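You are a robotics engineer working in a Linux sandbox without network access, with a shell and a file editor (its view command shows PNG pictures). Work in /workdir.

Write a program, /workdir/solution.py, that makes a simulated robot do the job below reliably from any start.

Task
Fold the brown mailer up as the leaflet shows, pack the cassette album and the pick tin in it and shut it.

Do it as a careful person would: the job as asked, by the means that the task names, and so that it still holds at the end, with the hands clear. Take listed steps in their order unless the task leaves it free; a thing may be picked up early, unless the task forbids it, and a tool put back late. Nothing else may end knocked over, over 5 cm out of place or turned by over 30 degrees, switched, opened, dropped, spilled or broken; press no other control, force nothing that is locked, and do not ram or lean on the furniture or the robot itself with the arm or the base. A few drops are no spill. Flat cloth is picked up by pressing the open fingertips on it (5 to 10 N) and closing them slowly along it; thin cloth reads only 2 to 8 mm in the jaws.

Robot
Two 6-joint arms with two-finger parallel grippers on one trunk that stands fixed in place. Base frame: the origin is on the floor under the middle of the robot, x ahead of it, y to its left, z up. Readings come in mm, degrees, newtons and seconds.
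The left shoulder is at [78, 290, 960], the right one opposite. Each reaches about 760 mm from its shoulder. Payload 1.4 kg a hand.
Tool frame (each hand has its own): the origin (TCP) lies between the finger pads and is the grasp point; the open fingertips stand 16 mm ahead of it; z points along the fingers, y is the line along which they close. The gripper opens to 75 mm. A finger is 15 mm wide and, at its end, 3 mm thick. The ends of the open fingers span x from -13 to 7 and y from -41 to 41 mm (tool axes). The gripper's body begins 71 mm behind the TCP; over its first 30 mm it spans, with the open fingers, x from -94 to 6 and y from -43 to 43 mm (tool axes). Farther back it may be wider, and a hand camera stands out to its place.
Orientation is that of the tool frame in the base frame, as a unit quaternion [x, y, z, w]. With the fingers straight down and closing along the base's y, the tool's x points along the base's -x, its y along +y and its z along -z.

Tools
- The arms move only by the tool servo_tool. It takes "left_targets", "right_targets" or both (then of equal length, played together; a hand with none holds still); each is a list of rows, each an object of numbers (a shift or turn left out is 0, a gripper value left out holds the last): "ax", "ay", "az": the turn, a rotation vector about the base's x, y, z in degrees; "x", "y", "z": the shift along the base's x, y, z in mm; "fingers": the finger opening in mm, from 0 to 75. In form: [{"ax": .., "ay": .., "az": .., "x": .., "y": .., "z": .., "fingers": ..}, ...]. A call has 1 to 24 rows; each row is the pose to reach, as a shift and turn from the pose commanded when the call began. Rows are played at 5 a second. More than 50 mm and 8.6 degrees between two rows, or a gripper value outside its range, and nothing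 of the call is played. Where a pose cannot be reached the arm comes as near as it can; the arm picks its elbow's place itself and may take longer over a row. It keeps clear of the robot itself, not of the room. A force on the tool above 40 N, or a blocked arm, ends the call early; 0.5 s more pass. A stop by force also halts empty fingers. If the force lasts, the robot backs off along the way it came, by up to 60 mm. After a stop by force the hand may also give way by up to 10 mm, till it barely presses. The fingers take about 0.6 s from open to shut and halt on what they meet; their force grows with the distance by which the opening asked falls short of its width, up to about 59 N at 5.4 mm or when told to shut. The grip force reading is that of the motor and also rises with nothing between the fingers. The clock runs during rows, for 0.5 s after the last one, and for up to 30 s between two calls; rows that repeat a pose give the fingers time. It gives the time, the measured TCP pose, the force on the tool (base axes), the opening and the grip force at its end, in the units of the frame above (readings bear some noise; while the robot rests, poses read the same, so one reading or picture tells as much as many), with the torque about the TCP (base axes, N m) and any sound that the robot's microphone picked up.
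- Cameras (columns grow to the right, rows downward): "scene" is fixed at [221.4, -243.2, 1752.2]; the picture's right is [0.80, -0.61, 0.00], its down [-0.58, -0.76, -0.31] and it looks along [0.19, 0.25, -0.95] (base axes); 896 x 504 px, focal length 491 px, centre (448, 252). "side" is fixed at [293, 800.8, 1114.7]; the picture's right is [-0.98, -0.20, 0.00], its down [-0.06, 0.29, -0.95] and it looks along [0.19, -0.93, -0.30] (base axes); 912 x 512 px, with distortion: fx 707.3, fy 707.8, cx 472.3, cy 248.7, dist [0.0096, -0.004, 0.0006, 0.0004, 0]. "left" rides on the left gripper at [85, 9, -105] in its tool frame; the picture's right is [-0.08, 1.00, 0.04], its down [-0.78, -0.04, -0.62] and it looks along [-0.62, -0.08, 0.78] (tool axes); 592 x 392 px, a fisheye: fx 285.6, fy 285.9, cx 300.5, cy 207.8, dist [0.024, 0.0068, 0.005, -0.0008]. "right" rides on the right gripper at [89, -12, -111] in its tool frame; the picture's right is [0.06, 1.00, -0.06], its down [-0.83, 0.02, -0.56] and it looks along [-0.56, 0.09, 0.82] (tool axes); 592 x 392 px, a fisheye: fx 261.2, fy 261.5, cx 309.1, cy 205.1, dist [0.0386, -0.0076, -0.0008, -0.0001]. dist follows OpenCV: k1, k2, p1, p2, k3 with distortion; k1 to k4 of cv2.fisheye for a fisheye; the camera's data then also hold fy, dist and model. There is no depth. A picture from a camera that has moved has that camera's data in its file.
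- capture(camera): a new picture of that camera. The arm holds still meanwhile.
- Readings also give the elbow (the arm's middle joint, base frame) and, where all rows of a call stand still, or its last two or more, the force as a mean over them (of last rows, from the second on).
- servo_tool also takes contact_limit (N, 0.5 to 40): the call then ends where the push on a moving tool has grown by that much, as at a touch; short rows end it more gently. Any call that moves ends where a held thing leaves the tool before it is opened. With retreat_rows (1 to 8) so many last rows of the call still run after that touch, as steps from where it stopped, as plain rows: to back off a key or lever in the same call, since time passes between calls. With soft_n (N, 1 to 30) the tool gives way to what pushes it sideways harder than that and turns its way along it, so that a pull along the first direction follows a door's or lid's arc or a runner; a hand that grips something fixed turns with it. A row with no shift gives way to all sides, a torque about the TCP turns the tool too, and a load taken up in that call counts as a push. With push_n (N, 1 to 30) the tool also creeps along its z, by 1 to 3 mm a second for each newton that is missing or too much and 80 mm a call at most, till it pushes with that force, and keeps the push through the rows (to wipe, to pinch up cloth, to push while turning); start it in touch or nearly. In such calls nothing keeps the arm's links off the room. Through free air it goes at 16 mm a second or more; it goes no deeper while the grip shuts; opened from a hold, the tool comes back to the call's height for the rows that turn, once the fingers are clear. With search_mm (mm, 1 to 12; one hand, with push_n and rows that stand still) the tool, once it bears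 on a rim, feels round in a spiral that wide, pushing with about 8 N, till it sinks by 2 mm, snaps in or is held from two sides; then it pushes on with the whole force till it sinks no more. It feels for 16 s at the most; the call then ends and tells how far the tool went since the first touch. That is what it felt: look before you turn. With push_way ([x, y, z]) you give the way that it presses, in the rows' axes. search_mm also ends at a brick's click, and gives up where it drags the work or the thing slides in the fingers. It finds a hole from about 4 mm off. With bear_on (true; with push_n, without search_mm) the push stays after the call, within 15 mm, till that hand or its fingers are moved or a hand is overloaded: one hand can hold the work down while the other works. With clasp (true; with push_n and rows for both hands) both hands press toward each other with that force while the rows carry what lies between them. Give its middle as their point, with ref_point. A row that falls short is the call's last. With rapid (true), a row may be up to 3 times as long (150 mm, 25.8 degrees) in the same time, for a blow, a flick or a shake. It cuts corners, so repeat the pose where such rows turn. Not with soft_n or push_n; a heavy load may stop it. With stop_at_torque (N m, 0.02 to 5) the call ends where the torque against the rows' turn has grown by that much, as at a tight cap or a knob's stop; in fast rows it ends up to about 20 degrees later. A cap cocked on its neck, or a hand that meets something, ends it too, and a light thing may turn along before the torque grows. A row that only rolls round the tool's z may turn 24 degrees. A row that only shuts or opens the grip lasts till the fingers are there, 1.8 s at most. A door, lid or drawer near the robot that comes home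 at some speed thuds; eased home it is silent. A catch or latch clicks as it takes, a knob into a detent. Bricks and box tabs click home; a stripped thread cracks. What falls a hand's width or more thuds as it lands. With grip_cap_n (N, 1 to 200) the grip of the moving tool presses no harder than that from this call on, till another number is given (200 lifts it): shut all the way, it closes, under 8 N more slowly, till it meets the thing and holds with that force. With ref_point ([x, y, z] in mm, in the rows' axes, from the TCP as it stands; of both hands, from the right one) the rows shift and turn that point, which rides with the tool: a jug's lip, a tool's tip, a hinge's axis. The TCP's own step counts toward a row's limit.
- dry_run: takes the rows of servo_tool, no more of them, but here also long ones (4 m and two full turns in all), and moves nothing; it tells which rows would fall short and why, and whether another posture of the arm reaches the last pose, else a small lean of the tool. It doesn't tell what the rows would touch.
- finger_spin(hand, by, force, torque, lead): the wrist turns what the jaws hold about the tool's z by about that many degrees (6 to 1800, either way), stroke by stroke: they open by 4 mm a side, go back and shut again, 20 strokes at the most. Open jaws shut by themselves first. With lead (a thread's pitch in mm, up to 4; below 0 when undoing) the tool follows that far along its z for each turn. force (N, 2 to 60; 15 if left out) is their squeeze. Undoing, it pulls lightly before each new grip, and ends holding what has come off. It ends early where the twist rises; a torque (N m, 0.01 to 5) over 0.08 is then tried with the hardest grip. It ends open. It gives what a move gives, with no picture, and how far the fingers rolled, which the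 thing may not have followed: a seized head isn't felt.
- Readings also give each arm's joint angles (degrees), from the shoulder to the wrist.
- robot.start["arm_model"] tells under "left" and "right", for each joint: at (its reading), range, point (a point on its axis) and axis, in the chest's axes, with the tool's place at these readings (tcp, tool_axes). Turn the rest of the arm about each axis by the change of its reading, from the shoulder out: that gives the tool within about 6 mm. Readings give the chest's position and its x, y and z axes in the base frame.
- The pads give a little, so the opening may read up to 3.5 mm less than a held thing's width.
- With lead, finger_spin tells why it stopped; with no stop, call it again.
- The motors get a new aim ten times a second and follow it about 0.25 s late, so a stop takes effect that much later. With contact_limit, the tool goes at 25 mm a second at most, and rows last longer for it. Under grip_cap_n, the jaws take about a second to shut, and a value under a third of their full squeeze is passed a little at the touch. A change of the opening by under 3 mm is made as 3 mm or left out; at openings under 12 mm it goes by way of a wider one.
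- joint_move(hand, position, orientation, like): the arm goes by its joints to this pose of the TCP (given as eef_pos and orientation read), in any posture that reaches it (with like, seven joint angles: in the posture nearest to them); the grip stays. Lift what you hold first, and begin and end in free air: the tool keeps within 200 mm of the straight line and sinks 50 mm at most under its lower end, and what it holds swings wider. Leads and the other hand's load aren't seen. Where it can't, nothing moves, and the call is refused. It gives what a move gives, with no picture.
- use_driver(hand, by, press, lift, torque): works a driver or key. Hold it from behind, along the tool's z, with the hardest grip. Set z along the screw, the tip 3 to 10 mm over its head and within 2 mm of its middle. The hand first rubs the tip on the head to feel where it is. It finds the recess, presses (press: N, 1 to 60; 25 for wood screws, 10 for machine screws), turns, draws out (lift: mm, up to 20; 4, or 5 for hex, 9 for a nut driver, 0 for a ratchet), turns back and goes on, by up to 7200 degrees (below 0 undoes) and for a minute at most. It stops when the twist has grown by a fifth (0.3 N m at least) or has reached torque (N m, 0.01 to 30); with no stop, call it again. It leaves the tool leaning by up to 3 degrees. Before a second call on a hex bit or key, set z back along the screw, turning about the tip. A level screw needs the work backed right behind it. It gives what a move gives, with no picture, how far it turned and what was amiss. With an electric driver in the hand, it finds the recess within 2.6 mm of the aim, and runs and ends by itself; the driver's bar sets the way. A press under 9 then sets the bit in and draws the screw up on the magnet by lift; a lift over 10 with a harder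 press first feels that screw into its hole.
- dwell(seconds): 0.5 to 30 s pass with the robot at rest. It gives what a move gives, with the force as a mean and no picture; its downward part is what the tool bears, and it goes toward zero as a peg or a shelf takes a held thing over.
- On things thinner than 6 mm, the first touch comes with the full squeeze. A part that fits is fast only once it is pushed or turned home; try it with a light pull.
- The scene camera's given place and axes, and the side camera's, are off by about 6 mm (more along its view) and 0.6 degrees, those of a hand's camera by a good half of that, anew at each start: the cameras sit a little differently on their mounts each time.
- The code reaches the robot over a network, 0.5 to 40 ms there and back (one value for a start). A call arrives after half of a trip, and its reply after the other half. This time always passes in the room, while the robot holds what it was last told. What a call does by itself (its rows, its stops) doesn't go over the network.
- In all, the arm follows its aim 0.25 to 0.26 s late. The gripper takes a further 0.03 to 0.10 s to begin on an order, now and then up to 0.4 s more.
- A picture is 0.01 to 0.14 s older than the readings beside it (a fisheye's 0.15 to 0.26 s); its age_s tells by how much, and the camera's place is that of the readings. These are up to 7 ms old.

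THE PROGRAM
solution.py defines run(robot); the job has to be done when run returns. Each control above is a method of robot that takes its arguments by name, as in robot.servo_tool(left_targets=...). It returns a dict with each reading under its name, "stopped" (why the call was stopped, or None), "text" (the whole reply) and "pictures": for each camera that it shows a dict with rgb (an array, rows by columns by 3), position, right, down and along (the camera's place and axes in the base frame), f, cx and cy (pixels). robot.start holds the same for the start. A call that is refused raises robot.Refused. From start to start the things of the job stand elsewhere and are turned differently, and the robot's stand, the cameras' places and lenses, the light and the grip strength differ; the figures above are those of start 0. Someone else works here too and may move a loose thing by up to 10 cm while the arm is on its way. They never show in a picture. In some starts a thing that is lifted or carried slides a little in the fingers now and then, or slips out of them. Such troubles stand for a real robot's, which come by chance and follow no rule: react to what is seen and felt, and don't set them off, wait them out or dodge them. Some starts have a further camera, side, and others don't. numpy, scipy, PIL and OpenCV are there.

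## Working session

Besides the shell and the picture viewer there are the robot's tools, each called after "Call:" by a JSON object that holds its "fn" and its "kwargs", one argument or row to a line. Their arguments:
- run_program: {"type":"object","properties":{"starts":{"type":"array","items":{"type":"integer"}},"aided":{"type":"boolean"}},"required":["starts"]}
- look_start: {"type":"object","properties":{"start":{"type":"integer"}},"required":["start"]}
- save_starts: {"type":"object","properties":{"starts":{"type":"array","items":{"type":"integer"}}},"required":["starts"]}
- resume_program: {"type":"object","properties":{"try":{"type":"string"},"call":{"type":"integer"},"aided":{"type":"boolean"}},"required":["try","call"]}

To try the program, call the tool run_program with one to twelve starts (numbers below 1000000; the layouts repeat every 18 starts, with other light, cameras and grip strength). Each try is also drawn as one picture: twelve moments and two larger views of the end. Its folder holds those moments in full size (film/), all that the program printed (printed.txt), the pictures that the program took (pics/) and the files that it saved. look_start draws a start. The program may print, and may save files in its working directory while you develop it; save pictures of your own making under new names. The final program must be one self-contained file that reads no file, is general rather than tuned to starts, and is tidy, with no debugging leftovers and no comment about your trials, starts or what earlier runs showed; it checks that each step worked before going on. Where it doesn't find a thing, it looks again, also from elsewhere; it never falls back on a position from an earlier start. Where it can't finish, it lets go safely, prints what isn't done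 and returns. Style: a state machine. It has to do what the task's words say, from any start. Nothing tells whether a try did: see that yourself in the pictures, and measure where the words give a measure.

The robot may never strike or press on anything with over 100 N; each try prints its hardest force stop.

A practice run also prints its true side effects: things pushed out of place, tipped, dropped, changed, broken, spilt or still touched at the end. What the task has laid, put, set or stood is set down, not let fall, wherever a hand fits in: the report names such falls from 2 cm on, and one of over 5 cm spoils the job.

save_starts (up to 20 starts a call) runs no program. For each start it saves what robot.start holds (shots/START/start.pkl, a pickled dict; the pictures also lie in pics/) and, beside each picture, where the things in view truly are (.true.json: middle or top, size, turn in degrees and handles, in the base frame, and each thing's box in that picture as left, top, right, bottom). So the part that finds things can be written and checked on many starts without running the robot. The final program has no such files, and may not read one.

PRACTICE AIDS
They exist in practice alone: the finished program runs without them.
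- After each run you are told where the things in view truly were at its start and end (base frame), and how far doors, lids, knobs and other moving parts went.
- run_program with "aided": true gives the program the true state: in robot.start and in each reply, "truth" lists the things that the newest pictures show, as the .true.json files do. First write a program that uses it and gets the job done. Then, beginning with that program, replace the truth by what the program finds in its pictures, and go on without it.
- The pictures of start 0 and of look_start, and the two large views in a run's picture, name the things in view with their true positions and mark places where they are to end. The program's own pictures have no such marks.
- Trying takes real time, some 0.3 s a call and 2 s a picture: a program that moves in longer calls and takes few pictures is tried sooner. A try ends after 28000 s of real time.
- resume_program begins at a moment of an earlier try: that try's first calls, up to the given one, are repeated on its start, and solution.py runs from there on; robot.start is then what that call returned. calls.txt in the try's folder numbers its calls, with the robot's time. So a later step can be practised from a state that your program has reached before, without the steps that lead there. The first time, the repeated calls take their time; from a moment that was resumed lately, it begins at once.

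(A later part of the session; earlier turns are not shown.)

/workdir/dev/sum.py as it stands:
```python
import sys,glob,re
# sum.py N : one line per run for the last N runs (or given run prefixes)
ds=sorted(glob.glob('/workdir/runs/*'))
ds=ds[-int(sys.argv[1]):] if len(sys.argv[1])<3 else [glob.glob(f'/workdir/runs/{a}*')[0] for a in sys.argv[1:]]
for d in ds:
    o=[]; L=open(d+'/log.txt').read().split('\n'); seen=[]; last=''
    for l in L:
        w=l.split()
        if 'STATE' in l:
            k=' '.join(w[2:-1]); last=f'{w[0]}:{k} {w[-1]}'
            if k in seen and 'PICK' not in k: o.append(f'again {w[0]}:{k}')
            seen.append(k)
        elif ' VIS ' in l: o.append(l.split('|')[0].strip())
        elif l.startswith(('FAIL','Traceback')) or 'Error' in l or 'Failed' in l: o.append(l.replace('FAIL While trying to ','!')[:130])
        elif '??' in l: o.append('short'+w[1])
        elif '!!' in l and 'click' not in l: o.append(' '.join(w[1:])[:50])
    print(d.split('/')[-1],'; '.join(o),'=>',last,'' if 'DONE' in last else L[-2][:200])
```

Call:
{"fn": "run_program", "kwargs": {
  "starts": [4,5,8,10,14,17],
  "aided": true
}}

```text
start 4: the program ran to its end; ended at 51 s after 28 calls; force stops 0; side effects: none; picture: runs/092_start4/film.png
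truly, at the start (base frame, mm): brown mailer middle [359.0, -17.0, 748.0], turned -107.0 degrees; cassette album middle [485.0, 283.0, 784.0], turned -102.0 degrees; brown mailer inside top [363.0, -18.0, 750.0], turned -107.0 degrees; pick tin middle [513.0, -402.0, 755.0], turned 149.0 degrees; brown mailer left front ear middle [313.0, 127.0, 748.0], turned to -0.0 degrees (shut 90.0, open 0.0); brown mailer left outer wall middle [398.0, 110.0, 748.0], turned to -0.0 degrees (shut 90.0, open 0.0); brown mailer front wall middle [276.0, 9.0, 748.0], turned to 0.0 degrees (shut 90.0, open 0.0); brown mailer left wall top middle [408.0, 142.0, 748.0], turned to 0.0 degrees (shut 90.0, open 0.0); brown mailer left inner wall middle [418.0, 173.0, 748.0], turned to 0.0 degrees (shut 90.0, open 0.0); brown mailer right outer wall middle [320.0, -143.0, 748.0], turned to -0.0 degrees (shut 90.0, open 0.0); brown mailer right wall top middle [310.0, -175.0, 748.0], turned to 0.0 degrees (shut 90.0, open 0.0); brown mailer right front ear middle [240.0, -110.0, 748.0], turned to -0.0 degrees (shut 90.0, open 0.0); brown mailer left back ear middle [478.0, 76.0, 748.0], turned to 0.0 degrees (shut 90.0, open 0.0); brown mailer right inner wall middle [300.0, -206.0, 748.0], turned to 0.0 degrees (shut 90.0, open 0.0); brown mailer right back ear middle [404.0, -161.0, 748.0], turned to 0.0 degrees (shut 90.0, open 0.0); brown mailer back wall middle [443.0, -43.0, 748.0], turned to -0.0 degrees (shut 90.0, open 0.0)
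truly, at the end (base frame, mm): brown mailer middle [359.0, -17.0, 748.0], turned -107.0 degrees; cassette album middle [485.0, 283.0, 784.0], turned -102.0 degrees; brown mailer inside top [363.0, -18.0, 750.0], turned -107.0 degrees; pick tin middle [513.0, -402.0, 755.0], turned 149.0 degrees; brown mailer right inner wall middle [300.0, -206.0, 748.0], turned to 0.0 degrees (shut 90.0, open 0.0); brown mailer right wall top middle [310.0, -175.0, 748.0], turned to 0.0 degrees (shut 90.0, open 0.0); brown mailer left inner wall middle [418.0, 173.0, 748.0], turned to 0.0 degrees (shut 90.0, open 0.0); brown mailer right back ear middle [404.0, -161.0, 748.0], turned to 0.0 degrees (shut 90.0, open 0.0); brown mailer right outer wall middle [320.0, -143.0, 748.0], turned to -0.0 degrees (shut 90.0, open 0.0); brown mailer right lid wing middle [492.0, -176.0, 748.0], turned to 0.0 degrees (shut 90.0, open 0.0); brown mailer left wall top middle [408.0, 142.0, 748.0], turned to 0.0 degrees (shut 90.0, open 0.0); brown mailer left front ear middle [313.0, 127.0, 748.0], turned to -0.0 degrees (shut 90.0, open 0.0); brown mailer left outer wall middle [398.0, 110.0, 748.0], turned to -0.0 degrees (shut 90.0, open 0.0); brown mailer right front ear middle [240.0, -110.0, 748.0], turned to -0.0 degrees (shut 90.0, open 0.0); brown mailer left back ear middle [478.0, 76.0, 748.0], turned to 0.0 degrees (shut 90.0, open 0.0); brown mailer back wall middle [443.0, -43.0, 748.0], turned to -0.0 degrees (shut 90.0, open 0.0)
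truly, parts that move: brown mailer left front ear turns from 90 (shut) to 0 (open) degrees: -0 at the start, -0 to -0 on the way, -0 at the end; brown mailer left outer wall turns from 90 (shut) to 0 (open) degrees: -0 at the start, -0 to -0 on the way, -0 at the end; brown mailer front wall turns from 90 (shut) to 0 (open) degrees: 0 at the start, 0 to 0 on the way, 0 at the end; brown mailer left wall top turns from 90 (shut) to 0 (open) degrees: 0 at the start, 0 to 0 on the way, 0 at the end; brown mailer left inner wall turns from 90 (shut) to 0 (open) degrees: 0 at the start, 0 to 0 on the way, 0 at the end; brown mailer right outer wall turns from 90 (shut) to 0 (open) degrees: -0 at the start, -0 to -0 on the way, -0 at the end; brown mailer right wall top turns from 90 (shut) to 0 (open) degrees: 0 at the start, 0 to 0 on the way, 0 at the end; brown mailer right front ear turns from 90 (shut) to 0 (open) degrees: -0 at the start, -0 to -0 on the way, -0 at the end

start 5: the program ran to its end; ended at 50 s after 28 calls; force stops 0; side effects: none; picture: runs/092_start5/film.png
truly, at the start (base frame, mm): brown mailer middle [297.0, -27.0, 747.0], turned -103.0 degrees; cassette album middle [426.0, 261.0, 780.0], turned -85.0 degrees; brown mailer inside top [301.0, -28.0, 749.0], turned -103.0 degrees; pick tin middle [357.0, -467.0, 754.0], turned -48.0 degrees; brown mailer right inner wall middle [256.0, -207.0, 747.0], turned to 0.0 degrees (shut 90.0, open 0.0); brown mailer right back ear middle [358.0, -166.0, 747.0], turned to 0.0 degrees (shut 90.0, open 0.0); brown mailer right wall top middle [263.0, -178.0, 747.0], turned to 0.0 degrees (shut 90.0, open 0.0); brown mailer right outer wall middle [269.0, -148.0, 747.0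], turned to 0.0 degrees (shut 90.0, open 0.0); brown mailer right lid wing middle [452.0, -170.0, 747.0], turned to 0.0 degrees (shut 90.0, open 0.0); brown mailer right front ear middle [182.0, -126.0, 747.0], turned to -0.0 degrees (shut 90.0, open 0.0); brown mailer back wall middle [386.0, -47.0, 747.0], turned to -0.0 degrees (shut 90.0, open 0.0); brown mailer left inner wall middle [337.0, 154.0, 747.0], turned to 0.0 degrees (shut 90.0, open 0.0); brown mailer lid middle [474.0, -66.0, 747.0], turned to -0.0 degrees (shut 90.0, open 0.0); brown mailer left wall top middle [330.0, 125.0, 747.0], turned to 0.0 degrees (shut 90.0, open 0.0); brown mailer front wall middle [207.0, -7.0, 747.0], turned to 0.0 degrees (shut 90.0, open 0.0); brown mailer left front ear middle [235.0, 113.0, 747.0], turned to -0.0 degrees (shut 90.0, open 0.0)
truly, at the end (base frame, mm): brown mailer middle [297.0, -27.0, 747.0], turned -103.0 degrees; cassette album middle [426.0, 261.0, 780.0], turned -85.0 degrees; brown mailer inside top [301.0, -28.0, 749.0], turned -103.0 degrees; pick tin middle [357.0, -467.0, 754.0], turned -48.0 degrees; brown mailer right inner wall middle [256.0, -207.0, 747.0], turned to 0.0 degrees (shut 90.0, open 0.0); brown mailer right wall top middle [263.0, -178.0, 747.0], turned to 0.0 degrees (shut 90.0, open 0.0); brown mailer right back ear middle [358.0, -166.0, 747.0], turned to 0.0 degrees (shut 90.0, open 0.0); brown mailer left inner wall middle [337.0, 154.0, 747.0], turned to 0.0 degrees (shut 90.0, open 0.0); brown mailer right lid wing middle [452.0, -170.0, 747.0], turned to 0.0 degrees (shut 90.0, open 0.0); brown mailer right outer wall middle [269.0, -148.0, 747.0], turned to 0.0 degrees (shut 90.0, open 0.0); brown mailer left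 wall top middle [330.0, 125.0, 747.0], turned to 0.0 degrees (shut 90.0, open 0.0); brown mailer left front ear middle [235.0, 113.0, 747.0], turned to -0.0 degrees (shut 90.0, open 0.0); brown mailer left outer wall middle [324.0, 95.0, 747.0], turned to 0.0 degrees (shut 90.0, open 0.0); brown mailer right front ear middle [182.0, -126.0, 747.0], turned to -0.0 degrees (shut 90.0, open 0.0); snare drum second tension screw middle [632.0, 470.0, 709.0], turned to -0.0 degrees (shut 0.0, open 360.0); brown mailer left back ear middle [412.0, 73.0, 747.0], turned to 0.0 degrees (shut 90.0, open 0.0)
truly, parts that move: brown mailer right inner wall turns from 90 (shut) to 0 (open) degrees: 0 at the start, 0 to 0 on the way, 0 at the end; brown mailer right back ear turns from 90 (shut) to 0 (open) degrees: 0 at the start, 0 to 0 on the way, 0 at the end; brown mailer right wall top turns from 90 (shut) to 0 (open) degrees: 0 at the start, 0 to 0 on the way, 0 at the end; brown mailer right outer wall turns from 90 (shut) to 0 (open) degrees: 0 at the start, 0 to 0 on the way, 0 at the end; brown mailer right lid wing turns from 90 (shut) to 0 (open) degrees: 0 at the start, 0 to 0 on the way, 0 at the end; brown mailer right front ear turns from 90 (shut) to 0 (open) degrees: -0 at the start, -0 to -0 on the way, -0 at the end; brown mailer back wall turns from 90 (shut) to 0 (open) degrees: -0 at the start, -0 to -0 on the way, -0 at the end; brown mailer left inner wall turns from 90 (shut) to 0 (open) degrees: 0 at the start, 0 to 0 on the way, 0 at the end

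start 8: the program ran to its end; ended at 50 s after 28 calls; force stops 0; side effects: none; picture: runs/092_start8/film.png
truly, at the start (base frame, mm): brown mailer middle [403.0, 60.0, 751.0], turned -102.0 degrees; cassette album middle [475.0, 360.0, 784.0], turned -65.0 degrees; brown mailer inside top [406.0, 59.0, 753.0], turned -102.0 degrees; pick tin middle [582.0, -247.0, 758.0], turned -98.0 degrees; brown mailer right inner wall middle [361.0, -131.0, 751.0], turned to 0.0 degrees (shut 90.0, open 0.0); brown mailer left front ear middle [346.0, 197.0, 751.0], turned to -0.0 degrees (shut 90.0, open 0.0); brown mailer left inner wall middle [444.0, 250.0, 751.0], turned to 0.0 degrees (shut 90.0, open 0.0); brown mailer right wall top middle [368.0, -99.0, 751.0], turned to 0.0 degrees (shut 90.0, open 0.0); brown mailer left wall top middle [437.0, 219.0, 751.0], turned to 0.0 degrees (shut 90.0, open 0.0); brown mailer left outer wall middle [430.0, 187.0, 751.0], turned to -0.0 degrees (shut 90.0, open 0.0); brown mailer right outer wall middle [375.0, -67.0, 751.0], turned to -0.0 degrees (shut 90.0, open 0.0); brown mailer right front ear middle [294.0, -41.0, 751.0], turned to -0.0 degrees (shut 90.0, open 0.0)
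truly, at the end (base frame, mm): brown mailer middle [403.0, 60.0, 751.0], turned -102.0 degrees; cassette album middle [475.0, 360.0, 784.0], turned -65.0 degrees; brown mailer inside top [406.0, 59.0, 753.0], turned -102.0 degrees; pick tin middle [582.0, -247.0, 758.0], turned -98.0 degrees; brown mailer left inner wall middle [444.0, 250.0, 751.0], turned to 0.0 degrees (shut 90.0, open 0.0); brown mailer left front ear middle [346.0, 197.0, 751.0], turned to -0.0 degrees (shut 90.0, open 0.0); brown mailer left wall top middle [437.0, 219.0, 751.0], turned to 0.0 degrees (shut 90.0, open 0.0); brown mailer left outer wall middle [430.0, 187.0, 751.0], turned to -0.0 degrees (shut 90.0, open 0.0); brown mailer right inner wall middle [361.0, -131.0, 751.0], turned to 0.0 degrees (shut 90.0, open 0.0); brown mailer left back ear middle [511.0, 161.0, 751.0], turned to 0.0 degrees (shut 90.0, open 0.0); brown mailer right wall top middle [368.0, -99.0, 751.0], turned to 0.0 degrees (shut 90.0, open 0.0); brown mailer front wall middle [319.0, 78.0, 751.0], turned to 0.0 degrees (shut 90.0, open 0.0); brown mailer right outer wall middle [375.0, -67.0, 751.0], turned to -0.0 degrees (shut 90.0, open 0.0); brown mailer right back ear middle [459.0, -77.0, 751.0], turned to 0.0 degrees (shut 90.0, open 0.0); brown mailer right front ear middle [294.0, -41.0, 751.0], turned to -0.0 degrees (shut 90.0, open 0.0); brown mailer left lid wing middle [593.0, 132.0, 751.0], turned to 0.0 degrees (shut 90.0, open 0.0)
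truly, parts that move: brown mailer right inner wall turns from 90 (shut) to 0 (open) degrees: 0 at the start, 0 to 0 on the way, 0 at the end; brown mailer left front ear turns from 90 (shut) to 0 (open) degrees: -0 at the start, -0 to -0 on the way, -0 at the end; brown mailer left inner wall turns from 90 (shut) to 0 (open) degrees: 0 at the start, 0 to 0 on the way, 0 at the end; brown mailer right wall top turns from 90 (shut) to 0 (open) degrees: 0 at the start, 0 to 0 on the way, 0 at the end; brown mailer left wall top turns from 90 (shut) to 0 (open) degrees: 0 at the start, 0 to 0 on the way, 0 at the end; brown mailer left outer wall turns from 90 (shut) to 0 (open) degrees: -0 at the start, -0 to -0 on the way, -0 at the end; brown mailer right outer wall turns from 90 (shut) to 0 (open) degrees: -0 at the start, -0 to -0 on the way, -0 at the end; brown mailer right front ear turns from 90 (shut) to 0 (open) degrees: -0 at the start, -0 to -0 on the way, -0 at the end

start 10: the program ran to its end; ended at 51 s after 28 calls; force stops 0; side effects: none; picture: runs/092_start10/film.png
truly, at the start (base frame, mm): brown mailer middle [448.0, 128.0, 739.0], turned -91.0 degrees; cassette album middle [489.0, 434.0, 770.0], turned -74.0 degrees; brown mailer inside top [452.0, 128.0, 740.0], turned -91.0 degrees; pick tin middle [594.0, -239.0, 745.0], turned -95.0 degrees; brown mailer left front ear middle [370.0, 251.0, 739.0], turned to -0.0 degrees (shut 90.0, open 0.0); brown mailer front wall middle [366.0, 130.0, 739.0], turned to 0.0 degrees (shut 90.0, open 0.0); brown mailer left outer wall middle [451.0, 257.0, 739.0], turned to -0.0 degrees (shut 90.0, open 0.0); brown mailer left wall top middle [452.0, 289.0, 739.0],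 turned to 0.0 degrees (shut 90.0, open 0.0); brown mailer left inner wall middle [453.0, 320.0, 739.0], turned to 0.0 degrees (shut 90.0, open 0.0); brown mailer left back ear middle [532.0, 247.0, 739.0], turned to 0.0 degrees (shut 90.0, open 0.0); brown mailer right front ear middle [364.0, 9.0, 739.0], turned to -0.0 degrees (shut 90.0, open 0.0); brown mailer back wall middle [530.0, 126.0, 739.0], turned to -0.0 degrees (shut 90.0, open 0.0); brown mailer right outer wall middle [445.0, -1.0, 739.0], turned to -0.0 degrees (shut 90.0, open 0.0); brown mailer left lid wing middle [614.0, 234.0, 739.0], turned to 0.0 degrees (shut 90.0, open 0.0); brown mailer right wall top middle [444.0, -33.0, 739.0], turned to 0.0 degrees (shut 90.0, open 0.0); brown mailer right back ear middle [526.0, 5.0, 739.0], turned to 0.0 degrees (shut 90.0, open 0.0)
truly, at the end (base frame, mm): brown mailer middle [448.0, 128.0, 739.0], turned -91.0 degrees; cassette album middle [489.0, 434.0, 770.0], turned -74.0 degrees; brown mailer inside top [452.0, 128.0, 740.0], turned -91.0 degrees; pick tin middle [594.0, -239.0, 745.0], turned -95.0 degrees; brown mailer left inner wall middle [453.0, 320.0, 739.0], turned to 0.0 degrees (shut 90.0, open 0.0); brown mailer left front ear middle [370.0, 251.0, 739.0], turned to -0.0 degrees (shut 90.0, open 0.0); brown mailer left wall top middle [452.0, 289.0, 739.0], turned to 0.0 degrees (shut 90.0, open 0.0); brown mailer left outer wall middle [451.0, 257.0, 739.0], turned to -0.0 degrees (shut 90.0, open 0.0); brown mailer left back ear middle [532.0, 247.0, 739.0], turned to 0.0 degrees (shut 90.0, open 0.0); brown mailer front wall middle [366.0, 130.0, 739.0], turned to 0.0 degrees (shut 90.0, open 0.0); brown mailer left lid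 wing middle [614.0, 234.0, 739.0], turned to 0.0 degrees (shut 90.0, open 0.0); brown mailer back wall middle [530.0, 126.0, 739.0], turned to -0.0 degrees (shut 90.0, open 0.0); brown mailer right inner wall middle [443.0, -65.0, 739.0], turned to 0.0 degrees (shut 90.0, open 0.0); brown mailer lid middle [611.0, 124.0, 739.0], turned to -0.0 degrees (shut 90.0, open 0.0); brown mailer right wall top middle [444.0, -33.0, 739.0], turned to 0.0 degrees (shut 90.0, open 0.0); brown mailer right front ear middle [364.0, 9.0, 739.0], turned to -0.0 degrees (shut 90.0, open 0.0)
truly, parts that move: brown mailer left front ear turns from 90 (shut) to 0 (open) degrees: -0 at the start, -0 to -0 on the way, -0 at the end; brown mailer front wall turns from 90 (shut) to 0 (open) degrees: 0 at the start, 0 to 0 on the way, 0 at the end; brown mailer left outer wall turns from 90 (shut) to 0 (open) degrees: -0 at the start, -0 to -0 on the way, -0 at the end; brown mailer left wall top turns from 90 (shut) to 0 (open) degrees: 0 at the start, 0 to 0 on the way, 0 at the end; brown mailer left inner wall turns from 90 (shut) to 0 (open) degrees: 0 at the start, 0 to 0 on the way, 0 at the end; brown mailer left back ear turns from 90 (shut) to 0 (open) degrees: 0 at the start, 0 to 0 on the way, 0 at the end; brown mailer right front ear turns from 90 (shut) to 0 (open) degrees: -0 at the start, -0 to -0 on the way, -0 at the end; brown mailer back wall turns from 90 (shut) to 0 (open) degrees: -0 at the start, -0 to -0 on the way, -0 at the end

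start 14: the program ran to its end; ended at 51 s after 28 calls; force stops 0; side effects: none; picture: runs/092_start14/film.png
truly, at the start (base frame, mm): brown mailer middle [300.0, -60.0, 748.0], turned -86.0 degrees; cassette album middle [384.0, 245.0, 783.0], turned -103.0 degrees; brown mailer inside top [304.0, -60.0, 749.0], turned -86.0 degrees; pick tin middle [343.0, -424.0, 754.0], turned 67.0 degrees; brown mailer left outer wall middle [292.0, 73.0, 748.0], turned to -0.0 degrees (shut 90.0, open 0.0); brown mailer left wall top middle [290.0, 105.0, 748.0], turned to 0.0 degrees (shut 90.0, open 0.0); brown mailer left back ear middle [380.0, 72.0, 748.0], turned to 0.0 degrees (shut 90.0, open 0.0); brown mailer left inner wall middle [288.0, 138.0, 748.0], turned to 0.0 degrees (shut 90.0, open 0.0); brown mailer left front ear middle [205.0, 60.0, 748.0], turned to -0.0 degrees (shut 90.0, open 0.0); brown mailer left lid wing middle [470.0, 65.0, 748.0], turned to 0.0 degrees (shut 90.0, open 0.0); brown mailer back wall middle [389.0, -54.0, 748.0], turned to -0.0 degrees (shut 90.0, open 0.0); brown mailer right outer wall middle [309.0, -192.0, 748.0], turned to -0.0 degrees (shut 90.0, open 0.0); brown mailer front wall middle [212.0, -65.0, 748.0], turned to 0.0 degrees (shut 90.0, open 0.0); brown mailer right wall top middle [311.0, -225.0, 748.0], turned to 0.0 degrees (shut 90.0, open 0.0); brown mailer right front ear middle [221.0, -191.0, 748.0], turned to -0.0 degrees (shut 90.0, open 0.0); brown mailer right inner wall middle [313.0, -257.0, 748.0], turned to 0.0 degrees (shut 90.0, open 0.0)
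truly, at the end (base frame, mm): brown mailer middle [300.0, -60.0, 748.0], turned -86.0 degrees; cassette album middle [384.0, 245.0, 783.0], turned -103.0 degrees; brown mailer inside top [304.0, -60.0, 749.0], turned -86.0 degrees; pick tin middle [343.0, -424.0, 754.0], turned 67.0 degrees; brown mailer right inner wall middle [313.0, -257.0, 748.0], turned to 0.0 degrees (shut 90.0, open 0.0); brown mailer right wall top middle [311.0, -225.0, 748.0], turned to 0.0 degrees (shut 90.0, open 0.0); brown mailer right outer wall middle [309.0, -192.0, 748.0], turned to -0.0 degrees (shut 90.0, open 0.0); brown mailer right back ear middle [396.0, -180.0, 748.0], turned to 0.0 degrees (shut 90.0, open 0.0); brown mailer right front ear middle [221.0, -191.0, 748.0], turned to -0.0 degrees (shut 90.0, open 0.0); brown mailer left inner wall middle [288.0, 138.0, 748.0], turned to 0.0 degrees (shut 90.0, open 0.0); brown mailer right lid wing middle [485.0, -162.0, 748.0], turned to 0.0 degrees (shut 90.0, open 0.0); snare drum second tension screw middle [588.0, 481.0, 710.0], turned to -0.0 degrees (shut 0.0, open 360.0); brown mailer left wall top middle [290.0, 105.0, 748.0], turned to 0.0 degrees (shut 90.0, open 0.0); snare drum first tension screw middle [497.0, 658.0, 710.0], turned to -0.0 degrees (shut 0.0, open 360.0); brown mailer left outer wall middle [292.0, 73.0, 748.0], turned to -0.0 degrees (shut 90.0, open 0.0); brown mailer left back ear middle [380.0, 72.0, 748.0], turned to 0.0 degrees (shut 90.0, open 0.0)
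truly, parts that move: brown mailer left outer wall turns from 90 (shut) to 0 (open) degrees: -0 at the start, -0 to -0 on the way, -0 at the end; brown mailer left wall top turns from 90 (shut) to 0 (open) degrees: 0 at the start, 0 to 0 on the way, 0 at the end; brown mailer left back ear turns from 90 (shut) to 0 (open) degrees: 0 at the start, 0 to 0 on the way, 0 at the end; brown mailer left inner wall turns from 90 (shut) to 0 (open) degrees: 0 at the start, 0 to 0 on the way, 0 at the end; brown mailer left front ear turns from 90 (shut) to 0 (open) degrees: -0 at the start, -0 to -0 on the way, -0 at the end; brown mailer left lid wing turns from 90 (shut) to 0 (open) degrees: 0 at the start, 0 to 0 on the way, 0 at the end; brown mailer back wall turns from 90 (shut) to 0 (open) degrees: -0 at the start, -0 to -0 on the way, -0 at the end; brown mailer right outer wall turns from 90 (shut) to 0 (open) degrees: -0 at the start, -0 to -0 on the way, -0 at the end

start 17: the program ran to its end; ended at 51 s after 28 calls; force stops 0; side effects: none; picture: runs/092_start17/film.png
truly, at the start (base frame, mm): brown mailer middle [342.0, -113.0, 746.0], turned -89.0 degrees; cassette album middle [436.0, 190.0, 781.0], turned -86.0 degrees; brown mailer inside top [346.0, -113.0, 747.0], turned -89.0 degrees; pick tin middle [390.0, -486.0, 752.0], turned -106.0 degrees; brown mailer right inner wall middle [344.0, -305.0, 746.0], turned to 0.0 degrees (shut 90.0, open 0.0); brown mailer right wall top middle [344.0, -271.0, 746.0], turned to 0.0 degrees (shut 90.0, open 0.0); brown mailer right outer wall middle [344.0, -238.0, 746.0], turned to -0.0 degrees (shut 90.0, open 0.0); brown mailer right front ear middle [253.0, -232.0, 746.0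], turned to -0.0 degrees (shut 90.0, open 0.0); brown mailer right back ear middle [434.0, -230.0, 746.0], turned to 0.0 degrees (shut 90.0, open 0.0); brown mailer front wall middle [251.0, -114.0, 746.0], turned to 0.0 degrees (shut 90.0, open 0.0); brown mailer back wall middle [434.0, -112.0, 746.0], turned to -0.0 degrees (shut 90.0, open 0.0); brown mailer right lid wing middle [526.0, -216.0, 746.0], turned to 0.0 degrees (shut 90.0, open 0.0); brown mailer left inner wall middle [340.0, 78.0, 746.0], turned to 0.0 degrees (shut 90.0, open 0.0); snare drum first tension screw middle [525.0, 606.0, 708.0], turned to -0.0 degrees (shut 0.0, open 360.0); brown mailer left wall top middle [340.0, 45.0, 746.0], turned to 0.0 degrees (shut 90.0, open 0.0); snare drum second tension screw middle [618.0, 430.0, 708.0], turned to -0.0 degrees (shut 0.0, open 360.0)
truly, at the end (base frame, mm): brown mailer middle [342.0, -113.0, 746.0], turned -89.0 degrees; cassette album middle [436.0, 190.0, 781.0], turned -86.0 degrees; brown mailer inside top [346.0, -113.0, 747.0], turned -89.0 degrees; pick tin middle [390.0, -486.0, 752.0], turned -106.0 degrees; brown mailer right inner wall middle [344.0, -305.0, 746.0], turned to 0.0 degrees (shut 90.0, open 0.0); brown mailer right wall top middle [344.0, -271.0, 746.0], turned to 0.0 degrees (shut 90.0, open 0.0); brown mailer right outer wall middle [344.0, -238.0, 746.0], turned to -0.0 degrees (shut 90.0, open 0.0); brown mailer right front ear middle [253.0, -232.0, 746.0], turned to -0.0 degrees (shut 90.0, open 0.0); brown mailer right back ear middle [434.0, -230.0, 746.0], turned to 0.0 degrees (shut 90.0, open 0.0); brown mailer right lid wing middle [526.0, -216.0, 746.0], turned to 0.0 degrees (shut 90.0, open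 0.0); brown mailer front wall middle [251.0, -114.0, 746.0], turned to 0.0 degrees (shut 90.0, open 0.0); brown mailer back wall middle [434.0, -112.0, 746.0], turned to -0.0 degrees (shut 90.0, open 0.0); snare drum first tension screw middle [525.0, 606.0, 708.0], turned to -0.0 degrees (shut 0.0, open 360.0); snare drum second tension screw middle [618.0, 430.0, 708.0], turned to -0.0 degrees (shut 0.0, open 360.0); brown mailer left inner wall middle [340.0, 78.0, 746.0], turned to 0.0 degrees (shut 90.0, open 0.0); brown mailer lid middle [524.0, -111.0, 746.0], turned to -0.0 degrees (shut 90.0, open 0.0)
truly, parts that move: brown mailer right inner wall turns from 90 (shut) to 0 (open) degrees: 0 at the start, 0 to 0 on the way, 0 at the end; brown mailer right wall top turns from 90 (shut) to 0 (open) degrees: 0 at the start, 0 to 0 on the way, 0 at the end; brown mailer right outer wall turns from 90 (shut) to 0 (open) degrees: -0 at the start, -0 to -0 on the way, -0 at the end; brown mailer right front ear turns from 90 (shut) to 0 (open) degrees: -0 at the start, -0 to -0 on the way, -0 at the end; brown mailer right back ear turns from 90 (shut) to 0 (open) degrees: 0 at the start, 0 to 0 on the way, 0 at the end; brown mailer front wall turns from 90 (shut) to 0 (open) degrees: 0 at the start, 0 to 0 on the way, 0 at the end; brown mailer back wall turns from 90 (shut) to 0 (open) degrees: -0 at the start, -0 to -0 on the way, -0 at the end; brown mailer right lid wing turns from 90 (shut) to 0 (open) degrees: 0 at the start, 0 to 0 on the way, 0 at the end
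```

```bash
cd /workdir; python3 dev/sum.py 6; tail -30 runs/092_start4/log.txt; grep '^\*' rp/*.txt | cut -c1-220 | head -60
```

```text
092_start10 File "solution.py", line 973, in obstacles | File "solution.py", line 973, in <genexpr> | TypeError: block_points() takes 2 positi => 27:PICK_UP tin t=42 END bm=[448,128,739]-91/0 ca=[489,434,770]-74/0 pt=[594,-239,745]-95/0
092_start14 File "solution.py", line 973, in obstacles | File "solution.py", line 973, in <genexpr> | TypeError: block_points() takes 2 positi => 27:PICK_UP cassette t=42 END bm=[300,-60,748]-86/0 ca=[384,245,783]-103/0 pt=[343,-424,754]67/0
092_start17 File "solution.py", line 973, in obstacles | File "solution.py", line 973, in <genexpr> | TypeError: block_points() takes 2 positi => 27:PICK_UP cassette t=42 END bm=[342,-113,746]-89/0 ca=[436,190,781]-86/0 pt=[390,-486,752]-106/0
092_start4 File "solution.py", line 973, in obstacles | File "solution.py", line 973, in <genexpr> | TypeError: block_points() takes 2 positi => 27:PICK_UP cassette t=42 END bm=[359,-17,748]-107/0 ca=[485,283,784]-102/0 pt=[513,-402,755]149/0
092_start5 File "solution.py", line 973, in obstacles | File "solution.py", line 973, in <genexpr> | TypeError: block_points() takes 2 positi => 27:PICK_UP cassette t=41 END bm=[297,-27,747]-103/0 ca=[426,261,780]-85/0 pt=[357,-467,754]-48/0
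092_start8 File "solution.py", line 973, in obstacles | File "solution.py", line 973, in <genexpr> | TypeError: block_points() takes 2 positi => 27:PICK_UP cassette t=42 END bm=[403,60,751]-102/0 ca=[475,360,784]-65/0 pt=[582,-247,758]-98/0
0 STATE SURVEY t=0
1 survey l(-93 422 190) g75 e(2 2 0) F(-1 0 -1) r(-93 421 190) g75 e(2 1 0) F(-1 0 -1)  bm=[359,-17,748]-107/0 ca=[485,283,784]-102/0 pt=[513,-402,755]149/0
3 calibrate l(-19 99 158) g75 e(1 -1 -2) F(-2 0 0) r(-19 100 161) g75 e(1 0 1) F(-1 1 -1)  
6 calibrate l(10 91 91) g75 e(0 1 1) F(2 0 0) r(9 91 89) g75 e(-1 1 -1) F(1 -1 0)  
9 calibrate l(140 74 71) g75 e(0 -1 1) F(-2 1 0) r(141 75 70) g75 e(1 0 0) F(-1 2 0)  
12 calibrate l(111 111 127) g75 e(1 1 2) F(-3 0 0) r(109 112 125) g75 e(-1 2 0) F(1 0 0)  
15 calibrate l(19 167 114) g75 e(-1 2 -1) F(2 -1 0) r(19 165 114) g75 e(-1 0 -1) F(0 0 1)  
17 STATE FIND_THINGS t=28
18 travel l(-89 195 173) g75 e(-1 1 -1) F(1 0 0)  
19 travel r(25 170 174) g75 e(0 1 -1) F(1 -1 0)  
23 travel l(-140 394 156) g75 e(1 -3 2) F(-1 -1 -1)  
24 travel r(98 364 153) g75 e(-1 -2 -1) F(0 0 0)  
27 THING cassette (483 278 745 79 0 104 16 71) fit 1.84 3.55 e(-2 -5 1) tilt 0
27 THING tin (509 -405 745 147 0 60 40 16) fit 2.32 4.21 e(-4 -3 -2) tilt 0
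27 STATE PICK_UP cassette t=42
File "solution.py", line 973, in obstacles | File "solution.py", line 973, in <genexpr> | TypeError: block_points() takes 2 positional arguments but 8 were given | 
28 snap ('side',) 
END bm=[359,-17,748]-107/0 ca=[485,283,784]-102/0 pt=[513,-402,755]149/0
rp/090_start2.txt:* 269 RAISE_SIDE left e[ 3.4  2.  -0.1] fit=49 lbe=75(86) 2s
rp/090_start2.txt:* 285 LOCK_SIDE left e[ 3.6  1.6 -0.1] fit=44 lbe=75(86) 5s
rp/090_start2.txt:* 395 SHUT_LID left e[ 0.4  1.7 -0.3] fit=93 rlw=82(89) 2s
rp/090_start9.txt:* 151 FOLD_BACK_EAR right (mid) e[ 5.   1.  -0.1] fit=97  2s
rp/090_start9.txt:* 159 FOLD_BACK_EAR right e[5.2 0.8 0.6] fit=96  2s
rp/090_start9.txt:* 166 FOLD_FRONT_EAR right e[ 5.6  1.1 -0.3] fit=74  2s
rp/090_start9.txt:* 170 HOOK_SIDE right (mid) e[ 5.9  1.9 -0.2] fit=91  2s
rp/090_start9.txt:* 179 HOOK_SIDE right e[6.3 2.3 0.3] fit=91  2s
rp/090_start9.txt:* 189 RAISE_SIDE right e[6.3 1.3 0.8] fit=52  2s
rp/091_start1.txt:* 126 FOLD_BACK_EAR left e[5.  1.2 0.5] fit=89  2s
rp/091_start1.txt:* 133 FOLD_FRONT_EAR left e[5.  0.5 0.6] fit=66  2s
rp/091_start1.txt:* 153 FOLD_BACK_EAR right e[5.6 1.6 0.6] fit=80  2s
rp/091_start1.txt:* 160 FOLD_FRONT_EAR right e[ 6.   1.8 -0.1] fit=75  1s
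rp/091_start1.txt:* 164 HOOK_SIDE right (mid) e[6.3 1.5 0.1] fit=76  1s
rp/091_start1.txt:* 177 HOOK_SIDE right e[ 6.1  1.1 -0.1] fit=90  2s
rp/091_start1.txt:* 186 RAISE_SIDE right e[6.4 0.6 1. ] fit=61  2s
rp/091_start1.txt:* 214 LOCK_SIDE right e[7.6 0.5 0.9] fit=80  3s
rp/091_start1.txt:* 221 HOOK_SIDE left (mid) e[8.1 0.7 0.4] fit=88  1s
rp/091_start1.txt:* 225 HOOK_SIDE left (mid) e[8.3 0.5 0.3] fit=85  1s
rp/091_start1.txt:* 229 HOOK_SIDE left (mid) e[8.8 0.1 0.3] fit=73  1s
rp/091_start1.txt:* 242 HOOK_SIDE left e[9.9 0.9 0.6] fit=86  2s
rp/091_start1.txt:* 251 RAISE_SIDE left e[10.2  1.5  0.1] fit=35 lbe=75(90) 2s
rp/091_start1.txt:* 266 LOCK_SIDE left e[12.6  1.5  0.2] fit=51  2s
rp/091_start1.txt:* 275 PACK cassette (mid) e[ 9.   2.  -0.1] fit=77  1s
rp/091_start1.txt:* 286 PACK cassette e[ 9.3  2.  -0.1] fit=45  1s
rp/091_start1.txt:* 291 PACK tin (mid) e[9.1 1.5 0.1] fit=78  1s
rp/091_start1.txt:* 302 PACK tin e[9.6 1.7 0. ] fit=65  1s
rp/091_start1.txt:* 310 FOLD_WING right (mid) e[11.   1.5  0.6] fit=53  1s
rp/091_start1.txt:* 317 FOLD_WING right e[7.6 1.9 0. ] fit=48 L=-6(2) 4s
rp/091_start1.txt:* 324 FOLD_WING right e[8.8 2.  0.2] fit=39 L=-8(2) 2s
rp/091_start1.txt:* 335 FOLD_WING left (mid) e[9.6 1.1 0.1] fit=54  1s
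rp/091_start1.txt:* 342 FOLD_WING left e[10.   0.3  0.4] fit=51 L=-7(3) llw=89(80) 2s
rp/091_start1.txt:* 356 BEND_TUCK left e[8.7 1.5 0.4] fit=90 T=106(0) llw=89(80) 4s
rp/091_start1.txt:* 363 BEND_TUCK left (mid) e[ 9.3 -0.3  0.3] fit=57 T=106(0) llw=90(80) 1s
rp/091_start1.txt:* 371 BEND_TUCK left e[ 6.4 -0.6  0. ] fit=26 llw=90(80) 2s
rp/091_start1.txt:* 378 SHUT_LID left (mid) e[7.4 0.7 0.3] fit=53 llw=89(80) 1s
rp/091_start1.txt:* 390 SHUT_LID left e[7.4 2.3 0.1] fit=92 lwt=80(94) liw=99(86) 2s
rp/091_start11.txt:* 403 SHUT_LID left e[-2.2 -1.6 -0.5] fit=98 rlw=80(89) 2s
rp/091_start4.txt:* 238 LOCK_SIDE right e[ 5.6 -2.1  0.4] fit=87  2s
rp/091_start4.txt:* 245 HOOK_SIDE left (mid) e[ 5.3 -1.1  0.1] fit=72  1s
rp/091_start4.txt:* 249 HOOK_SIDE left (mid) e[ 5.6 -1.3 -0.1] fit=70  1s
rp/091_start4.txt:* 253 HOOK_SIDE left (mid) e[ 5.7 -1.3 -0. ] fit=52  1s
rp/091_start4.txt:* 300 PACK cassette (mid) e[ 5.  -0.2 -0.3] fit=50  1s
rp/091_start4.txt:* 342 FOLD_WING right e[ 5.  -0.9 -0.1] fit=53  2s
rp/091_start4.txt:* 368 BEND_TUCK left e[ 2.2 -0.6 -0.5] fit=56 T=55(47) 2s
rp/091_start4.txt:* 375 SHUT_LID left (mid) e[ 3.3 -0.5 -0.1] fit=70 T=56(47) 1s
rp/091_start7.txt:* 247 RAISE_SIDE left e[3.1 1.3 0.6] fit=57 lbe=75(89) lwt=54(45) 2s
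rp/091_start9.txt:* 157 FOLD_FRONT_EAR left e[ 5.  -0.7  0.5] fit=87  1s
rp/091_start9.txt:* 169 FOLD_BACK_EAR right (mid) e[ 6.4 -0.3 -0.3] fit=108  1s
rp/091_start9.txt:* 177 FOLD_BACK_EAR right e[ 6.3 -0.  -0.2] fit=105  2s
rp/091_start9.txt:* 184 FOLD_FRONT_EAR right e[ 6.9 -0.4  0.1] fit=79  1s
rp/091_start9.txt:* 188 HOOK_SIDE right (mid) e[ 7.1 -0.3  0.2] fit=92  1s
rp/091_start9.txt:* 201 HOOK_SIDE right e[ 6.4 -0.4 -0.1] fit=94  2s
rp/091_start9.txt:* 210 RAISE_SIDE right e[ 7.2 -0.9  0. ] fit=53  2s
rp/091_start9.txt:* 236 LOCK_SIDE right e[ 6.6 -0.3  0.2] fit=69  2s
rp/091_start9.txt:* 243 HOOK_SIDE left (mid) e[ 6.9 -0.6 -0.3] fit=76  1s
rp/091_start9.txt:* 247 HOOK_SIDE left (mid) e[ 7.1 -0.7 -0.1] fit=67  1s
rp/091_start9.txt:* 260 HOOK_SIDE left e[7.4 0.7 0.2] fit=71  2s
rp/091_start9.txt:* 269 RAISE_SIDE left e[ 6.6 -0.   0.5] fit=36  2s
rp/091_start9.txt:* 283 LOCK_SIDE left e[ 7.2 -1.5  0.8] fit=25  2s
```

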